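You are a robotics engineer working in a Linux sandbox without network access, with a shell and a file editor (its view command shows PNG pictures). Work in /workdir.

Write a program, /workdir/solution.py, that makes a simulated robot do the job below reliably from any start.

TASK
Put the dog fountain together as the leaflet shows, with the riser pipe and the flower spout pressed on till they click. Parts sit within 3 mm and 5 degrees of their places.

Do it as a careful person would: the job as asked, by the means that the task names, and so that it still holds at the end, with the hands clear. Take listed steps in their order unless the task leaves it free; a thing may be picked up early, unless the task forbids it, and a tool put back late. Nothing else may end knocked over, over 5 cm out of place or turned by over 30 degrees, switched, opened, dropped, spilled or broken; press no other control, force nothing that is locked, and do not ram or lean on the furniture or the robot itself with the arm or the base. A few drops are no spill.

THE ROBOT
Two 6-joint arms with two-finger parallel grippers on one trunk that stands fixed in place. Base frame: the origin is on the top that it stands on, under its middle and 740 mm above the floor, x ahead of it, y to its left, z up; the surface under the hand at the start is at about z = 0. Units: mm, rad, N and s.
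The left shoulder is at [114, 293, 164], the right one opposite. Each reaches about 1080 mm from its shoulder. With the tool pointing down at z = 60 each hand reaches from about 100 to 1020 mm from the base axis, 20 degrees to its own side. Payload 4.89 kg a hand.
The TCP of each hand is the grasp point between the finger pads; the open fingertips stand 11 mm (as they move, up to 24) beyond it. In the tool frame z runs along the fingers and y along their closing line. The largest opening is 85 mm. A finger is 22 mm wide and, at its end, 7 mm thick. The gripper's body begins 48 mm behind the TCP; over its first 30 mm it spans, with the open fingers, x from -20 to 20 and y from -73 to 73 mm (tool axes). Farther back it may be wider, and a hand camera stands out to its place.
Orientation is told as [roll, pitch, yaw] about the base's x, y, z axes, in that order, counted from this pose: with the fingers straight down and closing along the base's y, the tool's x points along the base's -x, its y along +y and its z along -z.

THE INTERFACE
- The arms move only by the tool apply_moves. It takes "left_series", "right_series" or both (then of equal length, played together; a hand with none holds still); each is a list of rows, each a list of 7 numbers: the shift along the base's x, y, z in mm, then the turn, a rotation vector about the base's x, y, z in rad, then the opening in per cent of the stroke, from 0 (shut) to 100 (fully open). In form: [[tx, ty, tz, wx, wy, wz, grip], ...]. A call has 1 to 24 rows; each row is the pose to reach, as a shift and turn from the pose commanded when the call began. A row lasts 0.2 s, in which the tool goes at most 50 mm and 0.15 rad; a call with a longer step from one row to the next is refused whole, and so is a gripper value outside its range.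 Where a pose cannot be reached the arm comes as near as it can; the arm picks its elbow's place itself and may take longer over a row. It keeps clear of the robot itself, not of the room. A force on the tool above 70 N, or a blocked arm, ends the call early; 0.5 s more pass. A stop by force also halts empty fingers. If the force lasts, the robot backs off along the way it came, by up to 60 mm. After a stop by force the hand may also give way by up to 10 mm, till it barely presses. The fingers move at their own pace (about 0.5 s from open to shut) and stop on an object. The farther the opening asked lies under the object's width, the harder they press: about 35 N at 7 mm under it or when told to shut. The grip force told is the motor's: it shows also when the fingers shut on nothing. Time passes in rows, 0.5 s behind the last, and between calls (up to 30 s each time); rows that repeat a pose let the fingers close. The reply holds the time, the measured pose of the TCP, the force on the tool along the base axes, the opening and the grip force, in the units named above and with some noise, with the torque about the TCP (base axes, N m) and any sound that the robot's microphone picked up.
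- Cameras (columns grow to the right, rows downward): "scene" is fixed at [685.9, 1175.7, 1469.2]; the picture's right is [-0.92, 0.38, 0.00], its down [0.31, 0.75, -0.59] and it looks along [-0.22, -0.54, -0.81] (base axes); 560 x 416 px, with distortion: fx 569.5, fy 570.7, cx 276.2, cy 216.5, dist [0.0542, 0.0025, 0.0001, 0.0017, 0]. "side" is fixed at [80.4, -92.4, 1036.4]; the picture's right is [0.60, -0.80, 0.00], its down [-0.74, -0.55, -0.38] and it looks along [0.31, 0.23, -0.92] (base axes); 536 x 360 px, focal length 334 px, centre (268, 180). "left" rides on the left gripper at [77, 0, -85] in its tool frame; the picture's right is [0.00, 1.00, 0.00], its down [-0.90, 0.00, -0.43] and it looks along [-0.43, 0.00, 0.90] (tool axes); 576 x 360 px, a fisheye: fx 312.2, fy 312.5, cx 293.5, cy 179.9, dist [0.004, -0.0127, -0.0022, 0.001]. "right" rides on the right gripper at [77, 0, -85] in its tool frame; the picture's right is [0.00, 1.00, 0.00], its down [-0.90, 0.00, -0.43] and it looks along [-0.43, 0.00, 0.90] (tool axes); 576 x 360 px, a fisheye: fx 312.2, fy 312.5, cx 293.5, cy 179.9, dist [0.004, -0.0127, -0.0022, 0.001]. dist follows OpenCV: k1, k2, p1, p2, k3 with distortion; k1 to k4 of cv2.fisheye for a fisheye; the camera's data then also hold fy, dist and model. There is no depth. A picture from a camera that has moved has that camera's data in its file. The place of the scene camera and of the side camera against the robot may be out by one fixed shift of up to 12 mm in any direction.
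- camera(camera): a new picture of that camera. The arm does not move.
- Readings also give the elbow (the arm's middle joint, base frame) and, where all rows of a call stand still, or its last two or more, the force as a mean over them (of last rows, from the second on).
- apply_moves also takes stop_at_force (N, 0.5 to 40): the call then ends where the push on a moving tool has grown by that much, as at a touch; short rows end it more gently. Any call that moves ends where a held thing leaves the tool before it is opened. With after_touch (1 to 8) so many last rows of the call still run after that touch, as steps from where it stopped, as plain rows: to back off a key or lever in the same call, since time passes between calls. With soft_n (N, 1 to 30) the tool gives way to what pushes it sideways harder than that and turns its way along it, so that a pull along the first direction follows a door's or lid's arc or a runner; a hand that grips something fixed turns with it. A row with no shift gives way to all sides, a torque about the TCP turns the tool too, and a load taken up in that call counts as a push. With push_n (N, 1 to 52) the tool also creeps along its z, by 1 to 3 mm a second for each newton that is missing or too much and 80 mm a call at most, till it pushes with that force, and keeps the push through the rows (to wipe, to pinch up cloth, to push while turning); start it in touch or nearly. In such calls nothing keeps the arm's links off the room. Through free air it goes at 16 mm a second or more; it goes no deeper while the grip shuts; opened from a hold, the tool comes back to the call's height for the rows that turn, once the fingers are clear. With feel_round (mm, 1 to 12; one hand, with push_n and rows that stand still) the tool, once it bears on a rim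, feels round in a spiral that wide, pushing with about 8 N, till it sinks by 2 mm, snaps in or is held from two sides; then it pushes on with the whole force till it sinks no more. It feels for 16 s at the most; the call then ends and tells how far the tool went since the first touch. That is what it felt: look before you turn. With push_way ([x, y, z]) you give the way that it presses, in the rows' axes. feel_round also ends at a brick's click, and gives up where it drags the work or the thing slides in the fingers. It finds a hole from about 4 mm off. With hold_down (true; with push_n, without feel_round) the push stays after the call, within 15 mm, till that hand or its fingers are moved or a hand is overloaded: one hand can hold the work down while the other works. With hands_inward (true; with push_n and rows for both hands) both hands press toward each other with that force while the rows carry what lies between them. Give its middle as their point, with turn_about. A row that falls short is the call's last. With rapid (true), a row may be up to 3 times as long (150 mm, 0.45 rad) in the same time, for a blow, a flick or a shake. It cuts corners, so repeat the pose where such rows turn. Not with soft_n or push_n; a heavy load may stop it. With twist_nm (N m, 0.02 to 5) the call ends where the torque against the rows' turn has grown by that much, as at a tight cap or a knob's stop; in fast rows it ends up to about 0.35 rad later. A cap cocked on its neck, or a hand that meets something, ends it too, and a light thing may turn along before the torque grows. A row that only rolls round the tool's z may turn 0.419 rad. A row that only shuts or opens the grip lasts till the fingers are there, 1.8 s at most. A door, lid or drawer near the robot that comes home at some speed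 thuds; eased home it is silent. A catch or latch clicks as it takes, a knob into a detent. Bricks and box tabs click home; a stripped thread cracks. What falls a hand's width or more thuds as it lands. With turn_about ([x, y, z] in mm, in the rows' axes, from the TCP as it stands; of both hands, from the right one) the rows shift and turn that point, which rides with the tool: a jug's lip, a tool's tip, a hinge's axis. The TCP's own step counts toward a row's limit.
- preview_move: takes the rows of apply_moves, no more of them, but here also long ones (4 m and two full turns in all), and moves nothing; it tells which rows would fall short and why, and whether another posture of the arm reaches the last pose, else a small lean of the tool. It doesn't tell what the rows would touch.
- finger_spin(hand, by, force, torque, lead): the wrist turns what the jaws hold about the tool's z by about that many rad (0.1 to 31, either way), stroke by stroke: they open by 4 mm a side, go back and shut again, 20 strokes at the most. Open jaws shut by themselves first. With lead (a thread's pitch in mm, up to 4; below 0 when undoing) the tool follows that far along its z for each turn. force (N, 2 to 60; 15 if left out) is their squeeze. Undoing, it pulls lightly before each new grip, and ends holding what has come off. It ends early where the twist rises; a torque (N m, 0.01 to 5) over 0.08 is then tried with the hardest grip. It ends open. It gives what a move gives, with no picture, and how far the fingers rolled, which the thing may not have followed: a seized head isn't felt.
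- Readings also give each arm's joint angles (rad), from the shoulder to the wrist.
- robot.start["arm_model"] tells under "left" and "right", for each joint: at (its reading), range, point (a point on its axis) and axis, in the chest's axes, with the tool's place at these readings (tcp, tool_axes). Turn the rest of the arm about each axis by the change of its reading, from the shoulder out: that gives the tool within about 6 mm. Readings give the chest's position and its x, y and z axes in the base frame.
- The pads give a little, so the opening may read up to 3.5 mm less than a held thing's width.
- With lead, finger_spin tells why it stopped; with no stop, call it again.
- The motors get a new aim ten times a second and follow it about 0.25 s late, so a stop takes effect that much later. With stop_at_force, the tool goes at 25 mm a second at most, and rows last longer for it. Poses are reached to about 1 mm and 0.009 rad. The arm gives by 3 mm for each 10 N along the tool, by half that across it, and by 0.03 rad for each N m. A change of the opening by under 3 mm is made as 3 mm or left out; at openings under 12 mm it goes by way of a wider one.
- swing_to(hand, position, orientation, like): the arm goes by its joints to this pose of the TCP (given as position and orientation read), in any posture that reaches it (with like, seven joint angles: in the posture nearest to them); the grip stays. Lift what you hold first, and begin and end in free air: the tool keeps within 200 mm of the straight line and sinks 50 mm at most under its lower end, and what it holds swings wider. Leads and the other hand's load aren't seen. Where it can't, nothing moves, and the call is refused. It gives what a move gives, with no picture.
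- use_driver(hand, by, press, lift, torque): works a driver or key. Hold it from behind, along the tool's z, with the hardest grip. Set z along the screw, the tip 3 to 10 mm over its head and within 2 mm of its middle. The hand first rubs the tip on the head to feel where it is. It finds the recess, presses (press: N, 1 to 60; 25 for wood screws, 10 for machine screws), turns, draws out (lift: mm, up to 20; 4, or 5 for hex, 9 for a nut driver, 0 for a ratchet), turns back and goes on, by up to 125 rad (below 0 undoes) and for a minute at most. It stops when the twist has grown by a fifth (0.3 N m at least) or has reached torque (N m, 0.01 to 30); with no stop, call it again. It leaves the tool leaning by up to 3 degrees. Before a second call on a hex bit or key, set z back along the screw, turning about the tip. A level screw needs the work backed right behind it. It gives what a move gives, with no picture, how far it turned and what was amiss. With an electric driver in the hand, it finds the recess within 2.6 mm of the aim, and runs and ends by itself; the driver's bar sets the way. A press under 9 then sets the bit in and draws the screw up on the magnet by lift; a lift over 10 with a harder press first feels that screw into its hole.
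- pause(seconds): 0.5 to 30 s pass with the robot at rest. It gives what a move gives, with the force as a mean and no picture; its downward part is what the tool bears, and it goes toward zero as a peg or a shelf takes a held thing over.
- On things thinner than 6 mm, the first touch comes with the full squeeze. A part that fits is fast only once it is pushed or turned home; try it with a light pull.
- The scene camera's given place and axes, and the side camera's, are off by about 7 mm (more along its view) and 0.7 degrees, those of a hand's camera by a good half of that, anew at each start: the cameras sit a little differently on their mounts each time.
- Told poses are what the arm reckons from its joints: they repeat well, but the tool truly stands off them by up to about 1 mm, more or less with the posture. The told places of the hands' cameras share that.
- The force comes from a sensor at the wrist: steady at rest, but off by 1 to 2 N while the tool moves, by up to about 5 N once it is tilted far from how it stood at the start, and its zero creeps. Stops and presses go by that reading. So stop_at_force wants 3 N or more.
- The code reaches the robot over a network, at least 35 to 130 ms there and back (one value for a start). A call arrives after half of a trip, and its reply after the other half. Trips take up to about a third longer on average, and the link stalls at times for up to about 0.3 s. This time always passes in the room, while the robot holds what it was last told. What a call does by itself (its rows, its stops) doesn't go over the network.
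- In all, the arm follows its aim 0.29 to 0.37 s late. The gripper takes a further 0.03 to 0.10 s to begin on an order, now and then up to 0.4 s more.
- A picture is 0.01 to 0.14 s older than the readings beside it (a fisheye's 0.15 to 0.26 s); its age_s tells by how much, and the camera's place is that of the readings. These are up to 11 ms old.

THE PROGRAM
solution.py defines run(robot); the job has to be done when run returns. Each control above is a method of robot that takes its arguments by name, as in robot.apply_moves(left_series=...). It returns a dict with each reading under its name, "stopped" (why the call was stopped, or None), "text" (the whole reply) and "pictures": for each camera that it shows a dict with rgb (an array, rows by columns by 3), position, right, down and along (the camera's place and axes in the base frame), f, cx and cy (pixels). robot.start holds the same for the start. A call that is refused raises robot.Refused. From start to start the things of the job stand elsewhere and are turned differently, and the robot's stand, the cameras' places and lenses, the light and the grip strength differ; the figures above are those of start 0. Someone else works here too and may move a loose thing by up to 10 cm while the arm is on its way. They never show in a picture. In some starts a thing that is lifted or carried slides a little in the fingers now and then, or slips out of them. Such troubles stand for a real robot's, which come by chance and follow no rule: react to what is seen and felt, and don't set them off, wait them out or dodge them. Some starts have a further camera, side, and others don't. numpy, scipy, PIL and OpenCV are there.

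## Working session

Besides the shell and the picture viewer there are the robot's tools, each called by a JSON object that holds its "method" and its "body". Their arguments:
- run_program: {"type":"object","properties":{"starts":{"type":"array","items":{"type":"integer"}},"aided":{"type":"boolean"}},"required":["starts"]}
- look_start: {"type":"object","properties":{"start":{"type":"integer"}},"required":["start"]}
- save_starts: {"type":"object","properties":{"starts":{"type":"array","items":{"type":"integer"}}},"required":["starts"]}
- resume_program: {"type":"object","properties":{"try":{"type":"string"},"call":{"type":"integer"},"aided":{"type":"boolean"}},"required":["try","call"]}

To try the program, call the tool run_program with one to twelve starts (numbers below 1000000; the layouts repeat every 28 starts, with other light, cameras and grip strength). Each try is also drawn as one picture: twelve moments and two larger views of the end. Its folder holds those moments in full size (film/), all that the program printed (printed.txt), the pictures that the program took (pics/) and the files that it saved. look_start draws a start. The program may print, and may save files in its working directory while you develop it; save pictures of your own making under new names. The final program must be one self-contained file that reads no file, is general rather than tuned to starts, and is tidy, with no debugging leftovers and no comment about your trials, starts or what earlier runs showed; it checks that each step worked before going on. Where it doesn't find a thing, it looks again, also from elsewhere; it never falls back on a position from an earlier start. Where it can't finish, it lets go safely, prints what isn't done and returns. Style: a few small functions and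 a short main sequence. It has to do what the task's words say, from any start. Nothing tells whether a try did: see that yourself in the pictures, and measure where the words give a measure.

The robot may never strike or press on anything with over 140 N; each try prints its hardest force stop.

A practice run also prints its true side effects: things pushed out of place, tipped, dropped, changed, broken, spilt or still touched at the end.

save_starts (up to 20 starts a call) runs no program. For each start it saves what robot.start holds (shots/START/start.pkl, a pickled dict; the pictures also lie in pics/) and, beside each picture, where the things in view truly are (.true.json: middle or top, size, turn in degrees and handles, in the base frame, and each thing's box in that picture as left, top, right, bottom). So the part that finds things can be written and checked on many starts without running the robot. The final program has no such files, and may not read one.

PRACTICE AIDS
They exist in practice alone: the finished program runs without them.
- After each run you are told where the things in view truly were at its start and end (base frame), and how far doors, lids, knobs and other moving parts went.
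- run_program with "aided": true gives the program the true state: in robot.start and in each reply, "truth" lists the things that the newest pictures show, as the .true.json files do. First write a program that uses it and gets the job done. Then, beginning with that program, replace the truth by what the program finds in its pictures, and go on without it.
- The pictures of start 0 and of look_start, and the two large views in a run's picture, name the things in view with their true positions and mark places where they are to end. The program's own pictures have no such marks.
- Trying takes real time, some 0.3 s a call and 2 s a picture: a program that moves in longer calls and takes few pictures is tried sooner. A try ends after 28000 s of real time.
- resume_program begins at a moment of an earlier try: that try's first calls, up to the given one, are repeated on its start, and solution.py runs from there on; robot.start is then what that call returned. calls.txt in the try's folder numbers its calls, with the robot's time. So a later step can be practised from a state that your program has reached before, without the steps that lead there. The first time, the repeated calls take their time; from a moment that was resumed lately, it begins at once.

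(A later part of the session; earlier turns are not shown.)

```bash
cd /workdir/dev; ls; cat build.sh; cat p1_models.py p2_vision.py
```

```text
ba.py
ba2.py
ba3.py
build.sh
exp1.py
exp2.py
fshape.py
geo.py
lib0.py
lv.py
mont.py
p1_models.py
p2_vision.py
p3_arm.py
p4_main.py
p9_dev.py
r2.py
rect.py
rz.py
slides.py
st.pkl
st2.pkl
t2.py
t3.py
t4.py
th.py
tv.py
z.py
#!/bin/bash
cd /workdir/dev
cat p1_models.py p2_vision.py p3_arm.py p4_main.py "$@" > ../solution.py && python -m py_compile ../solution.py && echo built
"""Puts the dog fountain together in the order of its leaflet.

The parts are found by fitting edge models to the pictures of the hand cameras,
whose mounts are calibrated on the basin first. Units: mm, rad, N.
"""
from collections import namedtuple
from dataclasses import dataclass

import cv2
import numpy as np
from scipy.spatial.transform import Rotation

UP = np.array([0.0, 0.0, 1.0])


class Pose(namedtuple("Pose", "rot pos")):
    """A rigid frame: a 3 x 3 rotation and a position."""

    def __call__(self, points):
        return np.asarray(points) @ self.rot.T + self.pos

    def __matmul__(self, other):
        return Pose(self.rot @ other.rot, self(other.pos))

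    def inverse(self):
        return Pose(self.rot.T, -self.rot.T @ self.pos)

    def nudged(self, twist, axes=np.eye(3)):
        """Shifted by twist[:3] and turned about its origin by twist[3:], both in the given axes."""
        return Pose(turn_by(axes @ twist[3:]) @ self.rot, self.pos + axes @ twist[:3])

    @property
    def yaw(self):
        return np.arctan2(-self.rot[0, 1], self.rot[1, 1])

    @property
    def tilt(self):
        return np.arccos(np.clip(self.rot[2, 2], -1, 1))


def turn_by(vector):
    return Rotation.from_rotvec(vector).as_matrix()


def upright(x, y, z=0.0, yaw=0.0):
    return Pose(turn_by(yaw * UP), np.array([x, y, z], float))


def wrap(angle, period):
    return (angle + period / 2) % period - period / 2


def unit(vectors):
    return vectors / (np.linalg.norm(vectors, axis=-1, keepdims=True) + 1e-9)


def apart(a, b):
    """The level distance between two points."""
    return np.hypot(a[0] - b[0], a[1] - b[1])


# ---------------------------------------------------------------- the parts

# A mix of red, green and blue that is higher just inside an edge than just outside it.
LIGHT, DARK = (1, 0, 0), (-1, 0, 0)
PALE, BLACK, GREY = (0, 1, 0), (0, -1, 0), (1, -1, 0)
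SKY, NAVY, NOT_NAVY, YELLOW = (-1, 0, 1), (0, -1, 1), (0, 1, -1), (1, 0, -1)


def facing(points, outward, eye, arc):
    """Which points lie on the arc that is 'near' to the eye, 'far' from it, or on either."""
    toward = (unit(eye - points) * outward).sum(1)
    return {"near": toward > 0.03, "far": toward < 0.03, "all": toward < 2}[arc]


def ring(radius, z, colour, arc="all", rounding=0.0):
    """A level circle about the part's axis, or the outline of a round lip on that circle."""
    angles = np.linspace(0, 2 * np.pi, int(np.clip(2.5 * radius, 20, 100)), endpoint=False)
    outward = np.c_[np.cos(angles), np.sin(angles), 0 * angles]
    points, along = radius * outward + z * UP, np.cross(UP, outward)

    def seen_from(eye):
        keep = facing(points, outward, eye, arc)
        bulge = rounding * unit(np.cross(along, eye - points))
        return (points + bulge)[keep], outward[keep], along[keep], colour
    return seen_from


def flanks(radius, low, high, colour):
    """The two lines that bound an upright cylinder in a picture."""
    heights = np.arange(low, high, 3.0)

    def seen_from(eye):
        spread = np.arccos(min(1, radius / (np.hypot(*eye[:2]) + 1e-9)))
        angles = np.repeat(np.arctan2(eye[1], eye[0]) + np.array([-spread, spread]), len(heights))
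        outward = np.c_[np.cos(angles), np.sin(angles), 0 * angles]
        points = radius * outward + np.tile(heights, 2)[:, None] * UP
        keep = np.full(len(points), spread > 1.1)
        return points[keep], outward[keep], np.tile(UP, (keep.sum(), 1)), colour
    return seen_from


def lines(segments, z, colour, arc="all", spacing=4.0):
    """Level straight edges, each with its inside on its left."""
    points, along = [], []
    for start, end in np.array(segments, float):
        count = max(1, round(np.linalg.norm(end - start) / spacing))
        for share in (np.arange(count) + 1) / (count + 1):
            points.append([*(start + share * (end - start)), z])
            along.append([*unit(end - start), 0])
    points, along = np.array(points), np.array(along)
    outward = np.cross(along, UP)

    def seen_from(eye):
        keep = facing(points, outward, eye, arc)
        return points[keep], outward[keep], along[keep], colour
    return seen_from


def oblong(half_x, half_y, x=0.0, y=0.0):
    corners = [(x + half_x, y - half_y), (x + half_x, y + half_y),
               (x - half_x, y + half_y), (x - half_x, y - half_y)]
    return list(zip(corners, corners[1:] + corners[:1]))


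def petals():
    corners = np.array([(13, -5.7, 0), (18.8, -8.1, 0), (26.4, 0, 0), (18.8, 8.1, 0), (13, 5.7, 0)])
    turned = [upright(0, 0, yaw=k * np.pi / 3)(corners)[:, :2] for k in range(6)]
    return [pair for petal in turned for pair in zip(petal, petal[1:])]


@dataclass(frozen=True, eq=False)
class Part:
    """A part in its own frame, whose origin is the middle of its foot."""
    name: str
    edges: list
    solids: list          # (radius, low z, high z) of cylinders that hide what lies behind them
    radius: float
    height: float
    period: float = 0.0   # the turn after which it looks the same; 0 if it is round
    width: float = 0.0    # between the fingers
    tips: float = 0.0     # height of the fingertips over its foot when it is held
    entry: float = 0.0    # height of its foot where it first meets the fountain
    seat: float = 0.0     # height of its foot in the finished fountain
    grip: float = 0.0     # the opening asked of the fingers
    snaps: bool = False


def slats(x):
    """The dark slots in the floor of a pocket whose middle lies at x."""
    return lines([side for k in range(8) for side in oblong(14.1, 1.45, x, 7.4 * (k - 3.5))], 3.4, DARK, spacing=14)


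POCKET_OFFSET = 52.0  # from the middle of the filter plate

RIM = Part("basin", [ring(92.3, 73.8, SKY, rounding=6.1)], [], 98, 78)
BASIN = Part("basin", [*RIM.edges, ring(28, 14.8, PALE, "far"), ring(22, 12.4, BLACK)], [], 98, 78)
PUMP = Part("pump", [ring(20, 27.5, BLACK, "far"), ring(20, 27.5, GREY, "near"), ring(19.9, 0.5, BLACK, "near")],
            [(19.5, 0, 27)], 20, 42, width=40, tips=10, entry=15, seat=9)
SLEEVE = Part("foam sleeve", [ring(28.2, 21.7, NAVY, "far"), ring(20.3, 21.6, NOT_NAVY, "near"),
                              ring(28, -0.3, NAVY, "near"), flanks(28.1, 3, 20, NAVY)],
              [(28, 0, 22)], 28, 22, width=54, tips=5, entry=51, seat=15, grip=50)
RISER = Part("riser pipe", [ring(3.2, 65.5, DARK), ring(5.6, 65.1, LIGHT, "far"), ring(13.2, 3.5, LIGHT, "far"),
                            ring(12.9, 1.6, LIGHT, "near"), flanks(8.2, 28, 55, LIGHT)],
             [(8, 0, 56), (5.6, 56, 65)], 13, 66, width=16, tips=26, entry=51, seat=39, snaps=True)
PLATE = Part("filter plate", [ring(88.1, 7.5, LIGHT, rounding=1.8), ring(8.9, 21.2, DARK),
                              slats(-POCKET_OFFSET), slats(POCKET_OFFSET)],
             [(89, 0, 3), (16, 0, 21)], 89, 22, period=np.pi, width=32, tips=6, entry=105, seat=45)
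POCKET = Part("pocket", [slats(0)], [], 40, 10, period=np.pi)
FILTER = Part("carbon filter", [lines(oblong(17.2, 30.25), 16.9, DARK), lines(oblong(19.7, 32.7), 16.3, LIGHT, "far"),
                                lines(oblong(19.8, 33), 0.8, LIGHT, "near")],
              [(19, 0, 16)], 39, 17, period=np.pi, width=66, tips=6, entry=55, seat=48)
DISH = Part("drinking dish", [ring(99.1, 8.9, LIGHT), ring(16.3, 21.6, LIGHT, "far"), ring(8.8, 21.7, DARK)],
            [(98, 0, 2), (16, 0, 22)], 99, 22, width=32, tips=6, entry=105, seat=70)
FLOWER = Part("flower spout", [lines(petals(), 24.4, YELLOW), ring(3.7, 33.3, DARK)],
              [(11, 0, 29)], 25, 33, period=np.pi / 3, width=43, tips=10, entry=105, seat=95, snaps=True)
STEPS = [PUMP, SLEEVE, RISER, PLATE, FILTER, FILTER, DISH, FLOWER]


# ---------------------------------------------------------------- seeing

Outline = namedtuple("Outline", "points outward along colour")
Matches = namedtuple("Matches", "points pixels normals found")
Sighting = namedtuple("Sighting", "pose quality")

ON_TABLE = np.array([20, 20, 0, 0, 0, 0.3])           # how far a fit may move a pose, along and about each axis
IN_FINGERS = np.array([8, 0.5, 8, 0.005, 0.15, 0.01])
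MOUNT_PLAY = np.array([6, 6, 6, 0.012, 0.012, 0.012])


def finger_reach(gap):
    """How far the fingertips stand beyond the TCP at this opening."""
    return np.sqrt(57.15 ** 2 - (gap / 2 - 5.2) ** 2) - 32.9


def finger_boxes(gap, margin):
    """The lowest and highest corners of boxes round the pads, fingers and links, in the tool's frame."""
    tip, pad = finger_reach(gap), gap / 2
    boxes = np.array([[(-11, pad, tip - 38), (11, pad + 9, tip)], [(-12, pad, tip - 38), (12, pad + 20, tip - 10)],
                      [(-20, pad + 2, -60), (20, pad + 36, tip - 30)]]) + [[-margin], [margin]]
    return np.concatenate([boxes, np.sort(boxes * (1, -1, 1), axis=1)])


def behind_boxes(points, eye, boxes):
    ends = (boxes[:, :, None] - eye) / (points - eye + 1e-9)
    first, last = ends.min(1).max(-1), ends.max(1).min(-1)
    return ((first < last) & (first < 1) & (last > 0)).any(0)


def hidden(points, eye, solids):
    """Which points lie behind one of the upright cylinders."""
    rays = eye - points
    result = np.zeros(len(points), bool)
    for radius, low, high in solids:
        ends = (np.array([[low + 0.6], [high - 0.6]]) - points[:, 2]) / (rays[:, 2] + 1e-9)
        first, last = np.maximum(ends.min(0), 0), np.minimum(ends.max(0), 1)
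        nearest = -(points * rays)[:, :2].sum(1) / ((rays[:, :2] ** 2).sum(1) + 1e-9)
        closest = points + np.clip(nearest, first, last)[:, None] * rays
        result |= (first < last) & (np.hypot(closest[:, 0], closest[:, 1]) < radius - 0.6)
    return result


def outline(part, eye):
    """The points of the part's edges that an eye sees, all in the part's frame."""
    pieces = [edge(eye) for edge in part.edges]
    columns = [np.concatenate([piece[k] for piece in pieces]) for k in range(3)]
    columns.append(np.concatenate([np.tile(piece[3], (len(piece[0]), 1)) for piece in pieces]))
    shown = ~hidden(columns[0], eye, part.solids)
    return Outline(*(column[shown] for column in columns))


def sample(image, pixels):
    flat = pixels.reshape(len(pixels), -1, 2).astype(np.float32)
    return cv2.remap(image, flat, None, cv2.INTER_LINEAR).reshape(pixels.shape[:-1] + image.shape[2:])


class View:
    """A picture from a hand's fisheye camera, with the place of the tool that took it."""

    def __init__(self, picture, tool, gap, mount):
        self.lens, self.tool, self.gap, self.mount = picture, tool, gap, mount
        self.image = cv2.GaussianBlur(np.asarray(picture["rgb"], np.float32) / 255, (0, 0), 0.8)
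        axes = Rotation.from_matrix(np.array([picture[key] for key in ("right", "down", "along")]).T)
        self.told = Pose(axes.as_matrix(), np.array(picture["position"], float))
        self.screens = []  # (pose, solids) of things that stand in the way

    @property
    def camera(self):
        return self.told.nudged(self.mount, self.told.rot)

    def project(self, points):
        local = self.camera.inverse()(points)
        off_axis = np.hypot(local[..., 0], local[..., 1]) + 1e-9
        angle = np.arctan2(off_axis, local[..., 2])
        scale = angle * np.polyval([*self.lens["dist"][::-1], 1], angle ** 2) / off_axis
        focal, centre = (self.lens["f"], self.lens["fy"]), (self.lens["cx"], self.lens["cy"])
        return local[..., :2] * scale[..., None] * focal + centre

    def frames(self, pixels):
        return np.all((pixels > 4) & (pixels < np.array(self.image.shape[1::-1]) - 5), axis=-1)

    def shows(self, points):
        """Which points lie in the picture and behind neither the fingers nor a screen."""
        eye, into = self.camera.pos, self.tool.inverse()
        boxes = finger_boxes(self.gap, 0.5 if self.mount.any() else 9)
        result = self.frames(self.project(points)) & ~behind_boxes(into(points), into(eye), boxes)
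        for pose, solids in self.screens:
            result &= ~hidden(pose.inverse()(points), pose.inverse()(eye), solids)
        return result

    def edges(self, part, pose):
        """The part's outline with its pixels and their outward normals."""
        seen = outline(part, pose.inverse()(self.camera.pos))
        pixels, ahead, outside = self.project(pose(seen.points + np.stack([0 * seen.along, seen.along, seen.outward]) / 2))
        normals = unit((ahead - pixels)[:, ::-1] * (1, -1))
        normals *= np.where((normals * (outside - pixels)).sum(1) < 0, -1, 1)[:, None]
        return seen, pixels, normals

    def contrast(self, inner, outer, colour):
        """How much more of an edge's colour there is at the inner pixels, for the light there."""
        a, b = sample(self.image, inner), sample(self.image, outer)
        return ((a - b) * colour[:, None]).sum(-1), (a + b).mean(-1) / 2 + 0.1


def match(part, pose, view, window):
    """Looks for each point of the outline along its normal, up to window pixels away."""
    seen, pixels, normals = view.edges(part, pose)
    shown = view.shows(pose(seen.points))
    if not shown.any():
        return Matches(np.zeros((0, 3)), np.zeros((0, 2)), np.zeros((0, 2)), np.zeros(0, bool))
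    pixels, normals = pixels[shown], normals[shown]
    steps = np.arange(-window - 0.5, window + 0.6, 0.5)
    probes = pixels[:, None] + steps[:, None] * normals[:, None]
    step, light = view.contrast(probes - normals[:, None], probes + normals[:, None], seen.colour[shown])
    before, at, after = step[:, :-2], step[:, 1:-1], step[:, 2:]
    strength = at / light[:, 1:-1] * ((at >= before) & (at > after))
    rows = np.arange(len(pixels))
    best = rows, np.argmax(np.tanh(strength / 0.2) * np.exp(-0.5 * (steps[1:-1] / window) ** 2), axis=1)
    bend = np.minimum(before[best] - 2 * at[best] + after[best], -1e-9)
    offset = steps[1:-1][best[1]] + np.clip(0.25 * (before[best] - after[best]) / bend, -0.5, 0.5)
    return Matches(seen.points[shown], pixels + offset[:, None] * normals, normals, strength[best] > 0.025)


def misses(matches, pose, view):
    """How many pixels each matched point lies off its edge."""
    off = ((view.project(pose(matches.points)) - matches.pixels) * matches.normals).sum(1)
    return off[matches.found]


def solve(residuals, values, play, scale):
    """A few robust Gauss-Newton steps on values that are expected to lie within play of zero."""
    free = np.diag(play)[play > 0]
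    for _ in range(3):
        now = residuals(values)
        slopes = np.array([(residuals(values + 1e-4 * step) - now) / 1e-4 for step in free])
        weighted = slopes / (1 + (now / scale) ** 2) / (2 * scale) ** 2
        pull = weighted @ now + (values[play > 0] / play[play > 0])
        values = values - np.linalg.solve(weighted @ slopes.T + np.eye(len(free)), pull) @ free
    return values


def quality(part, pose, view):
    """The share of the visible outline that lies on an edge in the picture."""
    slack = 0.8 + 0.25 * view.lens["f"] / np.linalg.norm(view.camera.pos - pose([0, 0, part.height / 2]))
    matches = match(part, pose, view, 2)
    return (np.abs(misses(matches, pose, view)) < slack).sum() / max(len(matches.found), 20)


def fit(part, guess, view, play=ON_TABLE, axes=np.eye(3), windows=(6, 4, 2.5, 2)):
    """Moves the guessed pose till the part's outline lies on the edges in the picture."""
    play = play * [1, 1, 1, 1, 1, part.period > 0]
    twist = np.zeros(6)
    for window in windows:
        matches = match(part, guess.nudged(twist, axes), view, window)
        twist = solve(lambda t: misses(matches, guess.nudged(t, axes), view), twist, play, window / 3.5)
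    pose = guess.nudged(twist, axes)
    return Sighting(pose, quality(part, pose, view))


def rough_scores(part, pose, view, shifts):
    """How well the picture agrees with the part's outline at each of many shifts of a pose."""
    seen, pixels, normals = view.edges(part, pose)
    some = slice(None, None, max(1, len(pixels) // 45))
    probes = pixels[some, None] + view.project(pose.pos + shifts) - view.project(pose.pos)
    across = 1.5 * normals[some, None]
    step, light = view.contrast(probes - across, probes + across, seen.colour[some])
    shown = view.frames(probes) & view.shows(pose(seen.points[some]))[:, None]
    return (np.tanh(step / light / 0.15) * shown).sum(0) / np.maximum(shown.sum(0), 0.7 * len(probes))


def search(part, view, centre, reach, z=0.0):
    """The likeliest places of the upright part within reach of a point, best first."""
    pitch = np.clip((view.camera.pos[2] - z) / 130, 1, 3)
    shifts = np.mgrid[-6:6, -6:6, 0:1].reshape(3, -1).T * pitch
    spans = [np.arange(-np.ceil(half / pitch / 12), half / pitch / 12 + 0.5) for half in np.broadcast_to(reach, 2)]
    tiles = np.stack(np.meshgrid(*spans, [0]), -1).reshape(-1, 3) * 12 * pitch + [centre[0], centre[1], z]
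    ranked = []
    for tile in tiles[view.frames(view.project(tiles))]:
        for yaw in np.arange(0, part.period or 0.1, np.pi / 18):
            scores = rough_scores(part, upright(*tile, yaw), view, shifts)
            ranked.append((scores.max(), *(tile + shifts[scores.argmax()]), yaw))
    guesses = []
    for _, *place in sorted(ranked, reverse=True):
        if len(guesses) < 6 and all(apart(place, other) > 10 for other in guesses):
            guesses.append(place)
    sightings = [fit(part, upright(*place), view, windows=(5, 4, 3, 2)) for place in guesses]
    return sorted(sightings, key=lambda sighting: -sighting.quality)


def fit_mount(views, basin):
    """Finds how the camera truly sits on the hand from several views of the basin."""
    def residuals(values):
        for view in views:
            view.mount = values[:6]
        return np.concatenate([misses(m, basin.nudged(values[6:]), view) for m, view in zip(matches, views)])

    values = np.r_[views[0].mount, np.zeros(6)]
    for window in (24, 14, 8, 4, 2.5, 2):
        matches = [match(BASIN, basin.nudged(values[6:]), view, window) for view in views]
        values = solve(residuals, values, np.r_[MOUNT_PLAY, 20, 20, 0, 0, 0, 0], window / 5)
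        residuals(values)
    return values[:6], basin.nudged(values[6:])
```

```bash
cd /workdir/dev; cat p3_arm.py p4_main.py p9_dev.py
```

```text
# ---------------------------------------------------------------- moving

DOWN = np.diag([-1.0, 1.0, -1.0])
OPEN = 85.0
FREE_RADIUS = 275.0  # from an arm's base: outside it the upright hand is clear of the arm
CRUISE = 165.0       # height of an empty hand on its way
TOUCH = 6.0          # the force that ends a careful move


def hand_rot(yaw, lean=0.0):
    """Fingers down; a lean about their closing line raises the camera, then a turn about the vertical."""
    return Rotation.from_euler("yz", [lean, yaw]).as_matrix() @ DOWN


def hand_pose(stance):
    return Pose(hand_rot(*stance[3:]), np.array(stance[:3], float))


def raised(stance, by):
    return np.add(stance, [0, 0, by, 0, 0])


class Arm:
    """One arm with its camera. A stance is (x, y, z, yaw, lean) of its TCP."""

    def __init__(self, robot, side):
        self.robot, self.side, self.reply = robot, side, robot.start
        self.base = np.array(robot.start["arm_model"][side]["point"][0][:2])
        self.aim = self.stance  # the stance last commanded
        self.opening = OPEN
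        self.mount = np.zeros(6)
        self.heard_snap = False

    def reading(self, name):
        return np.array(self.reply[f"{self.side}_{name}"], float)

    @property
    def tool(self):
        return Pose(Rotation.from_euler("xyz", self.reading("orientation")).as_matrix() @ DOWN, self.reading("position"))

    @property
    def stance(self):
        tool = self.tool
        return np.array([*tool.pos, tool.yaw, np.arctan2(tool.rot[2, 0], -tool.rot[2, 2])])

    @property
    def gap(self):
        return float(self.reading("finger_gap"))

    def series(self, stances):
        back = hand_rot(*self.aim[3:]).T
        rows = [[*(stance[:3] - self.aim[:3]), *Rotation.from_matrix(hand_rot(*stance[3:]) @ back).as_rotvec(),
                 100 * self.opening / OPEN] for stance in np.array(stances, float)]
        return {f"{self.side}_series": np.array(rows).tolist()}

    def play(self, stances, **options):
        """One call with a row for each stance. Tells whether it ran to its end."""
        self.reply = self.robot.apply_moves(**self.series(stances), **options)
        self.heard_snap |= "snap" in self.reply["text"]
        if not self.reply["stopped"] and "out of reach" not in self.reply["text"] and "push_n" not in options:
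            self.aim = np.array(stances[-1], float)
            self.aim[:3] += 0.25 * (self.tool.pos - self.aim[:3])
            return True
        on_line = np.linspace(self.aim, stances[-1], 1000)
        nearest = on_line[np.linalg.norm(on_line[:, :3] - self.tool.pos, axis=1).argmin()]
        self.aim = nearest if "stop_at_force" in options and np.abs(nearest - self.stance).max() < 2 else self.stance
        return False

    def set_fingers(self, opening):
        self.opening = float(np.clip(opening, 0, OPEN))
        self.play([self.aim] * 3)

    def follow(self, path, speed=42.0, **options):
        """Goes along a list of stances with a soft start and stop. Tells whether it went all the way."""
        path = np.array([self.aim, *path], float)
        steps = np.diff(path, axis=0)
        cost = np.maximum(np.linalg.norm(steps[:, :3], axis=1) / speed, np.linalg.norm(steps[:, 3:], axis=1) / 0.135)
        marks = np.r_[0, np.cumsum(cost + 1e-6)]
        if marks[-1] < 0.02:
            return True
        pace = np.ones(int(np.ceil(marks[-1])) + 1)
        pace[[0, -1]] = 0.5
        due = np.cumsum(pace) / pace.sum() * marks[-1]
        stances = np.array([np.interp(due, marks, column) for column in path.T]).T
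        batches = np.array_split(np.r_[stances, stances[-1:]], np.ceil((len(stances) + 1) / 24))
        return all(self.play(batch, **options) for batch in batches)

    def creep(self, goal, force=TOUCH):
        """Goes slowly straight to a stance. Tells whether it got there without a touch."""
        return self.follow([goal], speed=4.0, stop_at_force=force)

    def route(self, goal, height):
        """Up to a height, across at a safe distance from the arm's base, and down to the goal."""
        ends = np.array([self.aim, goal], float)
        if apart(*ends) < 25 and abs(ends[1, 3] - ends[0, 3]) < 0.3:
            return [ends[1]]
        ends[:, 2] = np.maximum(ends[:, 2], height)
        across = np.linspace(*ends, 9)
        offsets = across[:, :2] - self.base
        across[:, :2] = self.base + unit(offsets) * np.maximum(np.linalg.norm(offsets, axis=1), FREE_RADIUS)[:, None]
        return [*across, ends[1], np.array(goal, float)]

    def travel(self, goal, height=CRUISE):
        return self.follow(self.route(goal, height))

    def reaches(self, goal, height=CRUISE):
        """Whether the arm gets to a stance, with a little to spare toward its base."""
        spare = np.add(goal, [*8 * unit(self.base - goal[:2]), 0, 0, 0])
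        path = [*self.route(goal, height), spare]
        return "fall short" not in self.robot.preview_move(**self.series(path))["text"]

    def look(self):
        picture = self.robot.camera(camera=self.side)["pictures"][self.side]
        return View(picture, self.tool, self.gap, self.mount)

    def lookouts(self):
        """Stances high over the table with the camera looking straight down; the first is out of the way."""
        return [(x, y * np.sign(self.base[1]), 320, 0, 0.45) for x, y in ((370, 460), (370, 170), (270, 60), (430, 320))]


# ---------------------------------------------------------------- finding

SURE = 0.72                              # the quality of a sighting that can be trusted
WORKSPACE = ((350, 140), (280, 560))     # middle and half extent of the table top within reach
CALIBRATION = [(0, 0, 175, 0, 0), (0, 30, 175, -1.3, 0), (50, -70, 190, 0, 0.4), (20, 0, 105, 0, 0),
               (0, 70, 175, 0, 0), (0, -30, 175, 1.3, 0)]


class Stuck(Exception):
    """A step that cannot be finished."""


class Bench:
    """The two arms and what is known of the table."""

    def __init__(self, robot):
        self.arms = [Arm(robot, side) for side in ("left", "right")]
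        self.fountain = None  # where the basin stands
        self.loose = []       # (part, pose) of the parts last seen on the table
        self.done = []        # (part, pose from the fountain) of the parts that are in place

    def use(self, arm):
        """Gets the other arm out of this one's way."""
        for other in self.arms:
            if other is not arm:
                other.travel(other.lookouts()[0])
        return arm

    def arm_for(self, pose):
        return self.use(min(self.arms, key=lambda arm: apart(arm.base, pose.pos)))

    def sightings(self, part, view, centre, reach):
        """Where a view shows the part standing on the table."""
        taken = [(self.fountain.pos, BASIN.radius), *((arm.base, 120) for arm in self.arms),
                 *((pose.pos, known.radius) for known, pose in self.loose if known.radius > 50)]
        found = [s.pose for s in search(part, view, centre, reach) if s.quality > SURE]
        return [pose for pose in found if all(apart(pose.pos, middle) > radius for middle, radius in taken)]

    def survey(self, view, parts):
        for part in parts:
            for pose in self.sightings(part, view, *WORKSPACE):
                if all(apart(pose.pos, known.pos) > 30 for _, known in self.loose):
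                    self.loose.append((part, pose))

    def last_seen(self, part):
        """Takes the part off the list of loose things, looking over the table for it if need be."""
        tour = [(arm, stance) for stances in zip(*(arm.lookouts() for arm in self.arms))
                for arm, stance in zip(self.arms, stances)]
        for arm, stance in tour:
            if any(known is part for known, _ in self.loose):
                break
            self.use(arm).travel(stance)
            self.survey(arm.look(), [part])
        for index, (known, _) in enumerate(self.loose):
            if known is part:
                return self.loose.pop(index)[1]
        raise Stuck(f"the {part.name} was not found")


def calibrate(bench, arm):
    """Finds the basin and, from views all round it, how the arm's camera sits. Returns views of the table."""
    bench.use(arm)
    overviews = []
    for stance in arm.lookouts():
        arm.travel(stance)
        overviews.append(arm.look())
        if len(overviews) < 2:
            continue
        for guess in search(BASIN, overviews[-1], *WORKSPACE)[:1]:
            views = [overviews[-1]]
            for offset in CALIBRATION:
                arm.travel(np.add(offset, [*guess.pose.pos[:2], 0, 0, 0]), 0)
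                views.append(arm.look())
            mount, basin = fit_mount(views, guess.pose)
            if min(quality(BASIN, basin, view) for view in views) > SURE:
                arm.mount, bench.fountain = mount, basin
                for view in overviews:
                    view.mount = mount
                return overviews
    raise Stuck("the basin was not found")


# ---------------------------------------------------------------- picking up

HOVER = 65.0   # over the grasp, where the camera looks right at the part
CARRY = 125.0  # height of a carried part's foot: over the basin and the riser in it


def grasp_stance(part, pose, yaw, lean):
    """Where the pads meet the part's middle, with their lowest corner at the part's height for the tips."""
    along = hand_rot(yaw, lean)[:, 2]
    contact = pose([0, 0, part.tips + 11 * np.sin(abs(lean)) + 6 * np.cos(lean)])
    return np.array([*(contact - (finger_reach(part.width) - 6) * along), yaw, lean])


def open_for(part):
    return min(OPEN, part.width + (8 if part is PLATE else 14))


def clearance(stance, opening, things):
    """The least level distance between the fingers and the things that reach up to them."""
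    shares = np.mgrid[0:1:3j, 0:1:3j, 0:1:3j].reshape(3, -1).T
    points = hand_pose(stance)(np.concatenate([low + shares * (high - low) for low, high in finger_boxes(opening, 0)]))
    gaps = [apart(point, pose.pos) - part.radius
            for part, pose in things for point in points[points[:, 2] < pose.pos[2] + part.height + 3]]
    return min(gaps, default=np.inf)


def choose_grasp(bench, arm, part, pose):
    """The yaw and the least lean with which the arm reaches the part, clear of its neighbours."""
    offset = pose.pos[:2] - arm.base
    handy = np.arctan2(offset[1], offset[0]) if np.hypot(*offset) < FREE_RADIUS else 0.0
    if part.period and part is not PLATE:
        yaws = pose.yaw + part.period * np.arange(-6, 7)
    else:
        yaws = handy + 0.3 * np.arange(-5, 6)
    things = [*bench.loose, (BASIN, bench.fountain)]

    def cost(yaw):
        room = clearance(grasp_stance(part, pose, yaw, 0), open_for(part), things)
        return abs(yaw - handy) + max(0, 12 - room) / 4
    yaws = sorted((yaw for yaw in yaws if abs(yaw) < 2), key=cost)[:3]
    for lean in (0, 0.12, 0.24, 0.36, 0.48, 0.58):
        for yaw in yaws:
            if arm.reaches(grasp_stance(part, pose, yaw, lean)):
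                return yaw, lean
    raise Stuck(f"the {part.name} is out of reach")


def pick_up(bench, part):
    """Grips and lifts the part. Returns the arm and the part's pose in its hand, or None."""
    guess = bench.last_seen(part)
    arm = bench.arm_for(guess)
    yaw, lean = choose_grasp(bench, arm, part, guess)
    arm.opening = OPEN
    arm.travel(raised(grasp_stance(part, guess, yaw, lean), HOVER))
    view = arm.look()
    found = bench.sightings(part, view, guess.pos, 15) or bench.sightings(part, view, guess.pos, 120)
    if not found:
        return None
    pose = min(found, key=lambda pose: apart(pose.pos, guess.pos))
    turn = wrap(pose.yaw - guess.yaw, part.period or 1e-6)
    if apart(pose.pos, guess.pos) > 12 or abs(turn) > 0.25:
        bench.loose.insert(0, (part, pose))
        return None

    grasp = grasp_stance(part, pose, yaw + turn, lean)
    arm.opening = open_for(part)
    arm.follow([raised(grasp, 45)])
    if arm.creep(grasp):
        there = fit(part, pose, arm.look())
        if there.quality > 0.5 and apart(there.pose.pos, pose.pos) < 3:
            arm.set_fingers(part.grip)
            gripped = fit(part, there.pose, arm.look())
            if abs(arm.gap - part.width) < 3.5 and gripped.quality > 0.5:
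                held = arm.tool.inverse() @ gripped.pose
                arm.follow([raised(grasp, 88)])
                return arm, held
            arm.set_fingers(open_for(part))
    arm.follow([raised(grasp, HOVER)])
    bench.loose.insert(0, (part, pose))
    return None


# ---------------------------------------------------------------- putting in

def stance_at(held, place, yaw):
    """The stance with this yaw that holds a part upright with its foot at a place."""
    lean = np.arctan2(held.rot[0, 2], -held.rot[2, 2])
    return np.array([*(place - hand_rot(yaw, lean) @ held.pos), yaw, lean])


def stance_for(part, held, target, handy):
    """The stance, with its yaw near a handy one, that brings the held part to a target pose."""
    turn = target.yaw - (hand_pose(stance_at(held, target.pos, handy)) @ held).yaw
    return stance_at(held, target.pos, handy + wrap(turn, part.period or 1e-6))


def in_hand(arm, part, held, view):
    """The part's pose in the hand as a view shows it, or None if it is gone."""
    if abs(arm.gap - part.width) > 3.5:
        return None
    expected = view.tool @ held
    steady = fit(part, expected, view, np.array([0.3, 0.5, 8, 0.005, 0.02, 0.01]), view.tool.rot)
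    free = fit(part, expected, view, IN_FINGERS, view.tool.rot, (14, 10, 6, 4, 2.5, 2))
    best = free if free.quality > steady.quality + 0.15 else steady
    return view.tool.inverse() @ best.pose if best.quality > 0.5 else None


def sight_fountain(bench, arm, part, held, yaw):
    """Carries the part to the fountain and looks at what is to take it. Returns the pose of that, or None."""
    mark = {FILTER: PLATE, FLOWER: DISH}.get(part, RIM)
    aside = 135 if part.radius > 50 else 0
    for further, higher in ((0, 0), (0, 0), (30, 30), (60, 80), (0, 0)):
        place = bench.fountain.pos + [0, (aside + further) * np.sign(arm.base[1]), CARRY + higher]
        over = stance_at(held, place, yaw)
        if not arm.travel(over, over[2]):
            return None
        view = arm.look()
        view.screens = [(view.tool @ held, [(part.radius * (0.6 if part is FILTER else 1), 0, part.height / 2), *part.solids])]
        for reach in (10, 120):
            seen = search(mark, view, bench.fountain.pos, reach, mark.seat)[0]
            if seen.quality > 0.6:
                moved = apart(seen.pose.pos, bench.fountain.pos) > 15
                bench.fountain = upright(*seen.pose.pos[:2])
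                if not moved:
                    return seen.pose
                break
    raise Stuck("the fountain was not found")


def find_seat(bench, arm, part, held):
    """Where the held part is to go, and a handy yaw for the hand there."""
    handy = (np.pi / 2 if bench.done[-1][0] is PLATE else -np.pi / 2) if part is FILTER else 0.0
    mark = sight_fountain(bench, arm, part, held, handy)
    if mark is None:
        return None
    if part is FILTER:
        return upright(*mark.pos[:2], part.seat, handy + wrap(mark.yaw - handy, np.pi)) @ upright(-POCKET, 0), handy
    return upright(*mark.pos[:2], part.seat, np.pi / 2), handy


def lower_in(arm, part, held, seat, handy):
    """Lowers the part onto its seat and presses it home. Tells whether it is there."""
    home = stance_for(part, held, seat, handy)
    arm.heard_snap = False
    arm.creep(raised(home, -3.5))
    print("   stopped over the seat by", round(arm.stance[2] - home[2], 2), "off", (arm.stance - home)[:2])
    if arm.stance[2] - home[2] > 3.5:
        arm.follow([raised(arm.aim, 12)])
        return False
    for force in (15, 25, 35):
        if part.snaps and not arm.heard_snap:
            arm.creep(raised(home, -12), force)
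    return arm.heard_snap or not part.snaps


def put_in(bench, arm, part, held):
    """Carries the held part to its seat and sets it in. Tells whether it is there."""
    for attempt in range(4):
        found = find_seat(bench, arm, part, held)
        if found is None:
            return False
        seat, handy = found
        ready = raised(stance_for(part, held, seat, handy), part.entry - part.seat + 10)
        if not arm.follow([np.r_[ready[:2], arm.aim[2], ready[3:]], ready]):
            return False
        held = in_hand(arm, part, held, arm.look())
        if held is None:
            return False
        arm.follow([raised(stance_for(part, held, seat, handy), part.entry - part.seat + 6)])
        if lower_in(arm, part, held, seat, handy):
            arm.set_fingers(part.width + 7)
            arm.follow([raised(arm.aim, HOVER)])
            arm.set_fingers(OPEN)
            check = fit(part, seat, arm.look(), np.array([3, 3, 3, 0.05, 0.05, 0.1]))
            print("   check", check.pose.pos - seat.pos, round(check.pose.tilt, 3), round(check.quality, 2))
            bench.done.append((part, seat))
            return True
    raise Stuck(f"the {part.name} does not go in")


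def install(bench, part):
    for _ in range(6):
        picked = pick_up(bench, part)
        if picked:
            if put_in(bench, *picked[:1], part, picked[1]):
                return
            raise Stuck(f"the {part.name} was lost")
    raise Stuck(f"the {part.name} could not be picked up")


def run(robot):
    bench = Bench(robot)
    try:
        for arm in bench.arms:
            arm.travel(arm.lookouts()[0], 340)
        views = [view for arm in reversed(bench.arms) for view in calibrate(bench, arm)]
        for part in sorted(set(STEPS), key=lambda part: -part.radius):
            for view in views[1::2] + views[::2]:
                if sum(known is part for known, _ in bench.loose) < STEPS.count(part):
                    bench.survey(view, [part])
        for part in STEPS:
            install(bench, part)
    except Stuck as trouble:
        print(f"Not finished: {trouble}.")
        return
    bench.use(None)


# ================= development hooks
import pickle, sys, time
np.set_printoptions(suppress=True, precision=2, linewidth=220)
LOG = []; TRUTH = [[]]; CALLS = [0]; MOVES = []; CUR = ['']; KNOWN = {}
def _flush():
    pickle.dump(dict(views=LOG, moves=MOVES), open('log.pkl', 'wb'))
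def _tr(name):
    return [(t['centre'], t['yaw'], t['tilt'], t['foot_top_z']) for t in TRUTH[0] if name in t['name']]
_look = Arm.look
def look(self):
    v = _look(self)
    f = sys._getframe(1)
    pic = dict(v.lens); pic['rgb'] = cv2.imencode('.png', np.asarray(pic['rgb']))[1].tobytes()
    LOG.append(dict(tag=f.f_code.co_name, part=CUR[0], line=f.f_lineno, side=self.side, pic=pic, tool=tuple(v.tool), gap=self.gap, mount=self.mount.copy(), truth=TRUTH[0], call=CALLS[0], items=[]))
    v.index = len(LOG) - 1
    print(f' [{CALLS[0]}] look {v.index} {f.f_code.co_name} {self.side} t={self.reply["clock"]} at', self.stance, 'gap', self.gap, _tr(CUR[0]) if CUR[0] else '')
    for t in TRUTH[0]:
        if 'filter' in t['name'] and 'carbon' in t['name'] or 'pot' in t['name']: continue
        old = KNOWN.get(t['name'])
        if old is not None and np.linalg.norm(np.subtract(old, t['centre'])) > 2.5 and not (CUR[0] and CUR[0] in t['name']): print('   !! MOVED', t['name'], old, t['centre'], t['tilt'])
        KNOWN[t['name']] = t['centre']
    return v
Arm.look = look
_fit = fit
def fit(part, guess, view, *a, **k):
    s = _fit(part, guess, view, *a, **k)
    f = sys._getframe(1)
    if f.f_code.co_name not in ('search', '<listcomp>'):
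        h = view.tool.inverse() @ s.pose
        print('      fit', part.name, s.pose.pos, 'yaw %.3f tilt %.3f q %.2f' % (s.pose.yaw, s.pose.tilt, s.quality), 'in hand', h.pos, '%.3f' % np.arctan2(h.rot[0, 2], -h.rot[2, 2]))
        LOG[view.index]['items'].append((part.name, tuple(s.pose), s.quality))
    return s
_search = search
def search(part, view, centre, reach, *a, **k):
    t = time.time(); r = _search(part, view, centre, reach, *a, **k)
    print('      search', view.index, part.name, [(s.pose.pos[:2].round(1).tolist(), round(float(s.pose.yaw), 3), round(float(s.quality), 2)) for s in r[:3] if s.quality > 0.4 or s is r[0]], '%.1fs' % (time.time() - t))
    if r: LOG[view.index]['items'].append((part.name, tuple(r[0].pose), r[0].quality))
    return r
search.__name__ = 'search'
_fit_mount = fit_mount
def fit_mount(views, basin):
    m, b = _fit_mount(views, basin)
    print('   mount', m * [1, 1, 1, 1e3, 1e3, 1e3], b.pos, [round(float(quality(BASIN, b, v)), 2) for v in views], _tr('basin'))
    for v in views: LOG[v.index]['mount'] = m
    return m, b
_play = Arm.play
def play(self, stances, **o):
    old = self.aim.copy(); ok = _play(self, stances, **o)
    MOVES.append(dict(side=self.side, frm=old, aim=self.aim.copy(), stance=self.stance, opt=o, ok=ok, part=CUR[0], force=self.reading('ft_force'), gap=self.gap, call=CALLS[0]))
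    extra = [l for l in self.reply['text'].split('\n') if not l.startswith(('left_', 'right_', 'chest', 'clock')) and 'joints allow' not in l]
    extra = [l.replace('the force on the tool changed by as much as was asked', 'touch').replace("; the commanded pose now lies on the row's line, as far along as the tool got", '') for l in extra]
    if extra: print(f' [{CALLS[0]}] move t={self.reply["clock"]}', o, 'at', self.stance, 'gap', self.gap, 'F', self.reading('ft_force'), extra)
    return ok
Arm.play = play
_install = install
def install(bench, part):
    CUR[0] = part.name; print('=====', part.name)
    return _install(bench, part)
_run = run
def run(robot):
    for name in ('camera', 'apply_moves', 'preview_move', 'pause', 'swing_to'):
        def wrapped(_f=getattr(robot, name), _n=name, **k):
            CALLS[0] += 1
            r = _f(**k)
            if _n == 'camera': TRUTH[0] = r.get('truth', [])
            return r
        setattr(robot, name, wrapped)
    try:
        _run(robot)
    finally:
        _flush()
```

```bash
cd /workdir/dev; cat th.py lv.py z.py slides.py; ls /workdir/runs
```

```text
"""Offline test of the in-hand estimate."""
from lv import *
NAMES={'pump':'cordless pump'}
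SLID=np.array([0,0.7,1,0,0,0.012])
def in_hand(part,held,v):
    exp=v.tool@held; axes=turn_by(v.tool.yaw*UP)
    fits=[fit(part,exp.nudged([0,0,-s,0,0,0]*np.ones(6)),v,SLID,axes,(3,2)) for s in range(0,15,2)]
    return max(fits,key=lambda f:f.quality-0.004*abs(f.pose.pos[2]-exp.pos[2])),fits
for r in sys.argv[1:]:
    L=loadlog(r)['views']; hover=None
    for k,e in enumerate(L):
        if not e['part'] or not e['mount'].any(): continue
        P=PARTS[e['part']]; v=V(e); ts=[t for t in e['truth'] if t['name']==NAMES.get(P.name,P.name)]
        if not ts: continue
        t=min(ts,key=lambda t:np.linalg.norm(np.subtract(t['centre'],v.tool.pos)))
        g=upright(*t['centre'][:2],0,np.radians(t['yaw']))
        if e['tag']=='pick_up' and v.tool.pos[2]>80: hover=fit(P,g,v); print(r,k,P.name,'hover q %.2f'%hover.quality); continue
        if e['tag']=='pick_up':
            s=fit(P,hover.pose,v); d=v.tool.rot.T@(s.pose.pos-hover.pose.pos); print('     close',d,'dyaw %.3f'%(s.pose.yaw-hover.pose.yaw),'q %.2f'%s.quality); held=v.tool.inverse()@hover.pose; continue
        if abs(e['gap']-P.width)>4 or e['tag']=='last_seen': continue
        b,fs=in_hand(P,held,v); ex=v.tool@held
        print('     ',k,e['tag'][:6],'true slide %.1f'%(ex([0,0,P.height/2])[2]-t['centre'][2]),'tilt',t['tilt'],'est',turn_by(v.tool.yaw*UP).T@(b.pose.pos-ex.pos),'dyaw %.3f q %.2f'%(b.pose.yaw-ex.yaw,b.quality),np.array([f.quality for f in fs]).round(2))
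"""load logs; usage: lv.py run idx..."""
from tv import *
import sys,glob
PARTS={p.name:p for p in (POCKET,BASIN,PUMP,SLEEVE,RISER,PLATE,FILTER,DISH,FLOWER)}
def loadlog(run):
    run=str(run).split('.'); d=glob.glob(f'/workdir/runs/{int(run[0]):03d}_start'+(run[1] if len(run)>1 else '*'))[0]; L=pickle.load(open(d+'/log.pkl','rb'))
    for e in L['views']: e['run']=d
    return L
def V(e):
    pic=dict(e['pic']); pic['rgb']=cv2.imdecode(np.frombuffer(pic['rgb'],np.uint8),1)
    return View(pic,Pose(*e['tool']),e['gap'],e['mount'])
def label(im,t):
    cv2.putText(im,t,(4,16),0,.5,(255,255,0),1,cv2.LINE_AA); return im
if __name__=='__main__':
    L=loadlog(sys.argv[1])['views']; ims=[]
    for i in sys.argv[2:]:
        e=L[int(i)]; ims.append(label(draw(V(e),[(PARTS[n],Pose(*p)) for n,p,q in e['items'] if q>0.4][-8:]),f"{i} {e['tag']} {e['part']}"))
    geo.mont(ims,min(3,len(ims)),'/tmp/a.png')
from lv import *
# z.py run:idx:half ...
ims=[]
for a in sys.argv[1:]:
    r,i,h=a.split(':'); e=loadlog(r)['views'][int(i)]; v=V(e); n,p,q=e['items'][-1]; p=Pose(*p); h=int(h)
    ims.append(label(draw(v,[(PARTS[n],p)],220/h,(p([0,0,PARTS[n].height/2]),h),0.55),f'{r}:{i} {q:.2f}'))
geo.mont(ims,4,'/tmp/a.png')
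from lv import *
NAMES={'pump':'cordless pump'}
import os
for d in sorted(sum([glob.glob(f'/workdir/runs/{int(a):03d}_*') for a in sys.argv[1:]],[])):
    if not os.path.exists(d+'/log.pkl'): continue
    L=pickle.load(open(d+'/log.pkl','rb'))['views']; base=None; out=''
    for k,e in enumerate(L):
        if not e['part']: continue
        P=PARTS[e['part']]; tool=Pose(*e['tool']); ts=[t for t in e['truth'] if t['name']==NAMES.get(P.name,P.name)]
        if not ts or abs(e['gap']-P.width)>4.5: base=None; continue
        t=min(ts,key=lambda t:np.linalg.norm(np.subtract(t['centre'],tool.pos))); h=tool.inverse()(t['centre'])
        if e['tag']=='pick_up': base=h; t0=t; y0=t['yaw']-np.degrees(tool.yaw); continue
        if base is not None and (np.linalg.norm(h-base)>2.6 or t['tilt']>1):
            print(d[-10:],k,P.name,e['tag'],'shift in tool',(h-base).round(1),'tilt',t['tilt'],'dyaw',round(wrap(t['yaw']-np.degrees(tool.yaw)-y0,360),1),'gap',e['gap']); base=h
003_start0
004_start0
005_start0
006_start0
007_start0
008_start0
009_start0
009_start1
009_start2
009_start3
009_start4
009_start5
```

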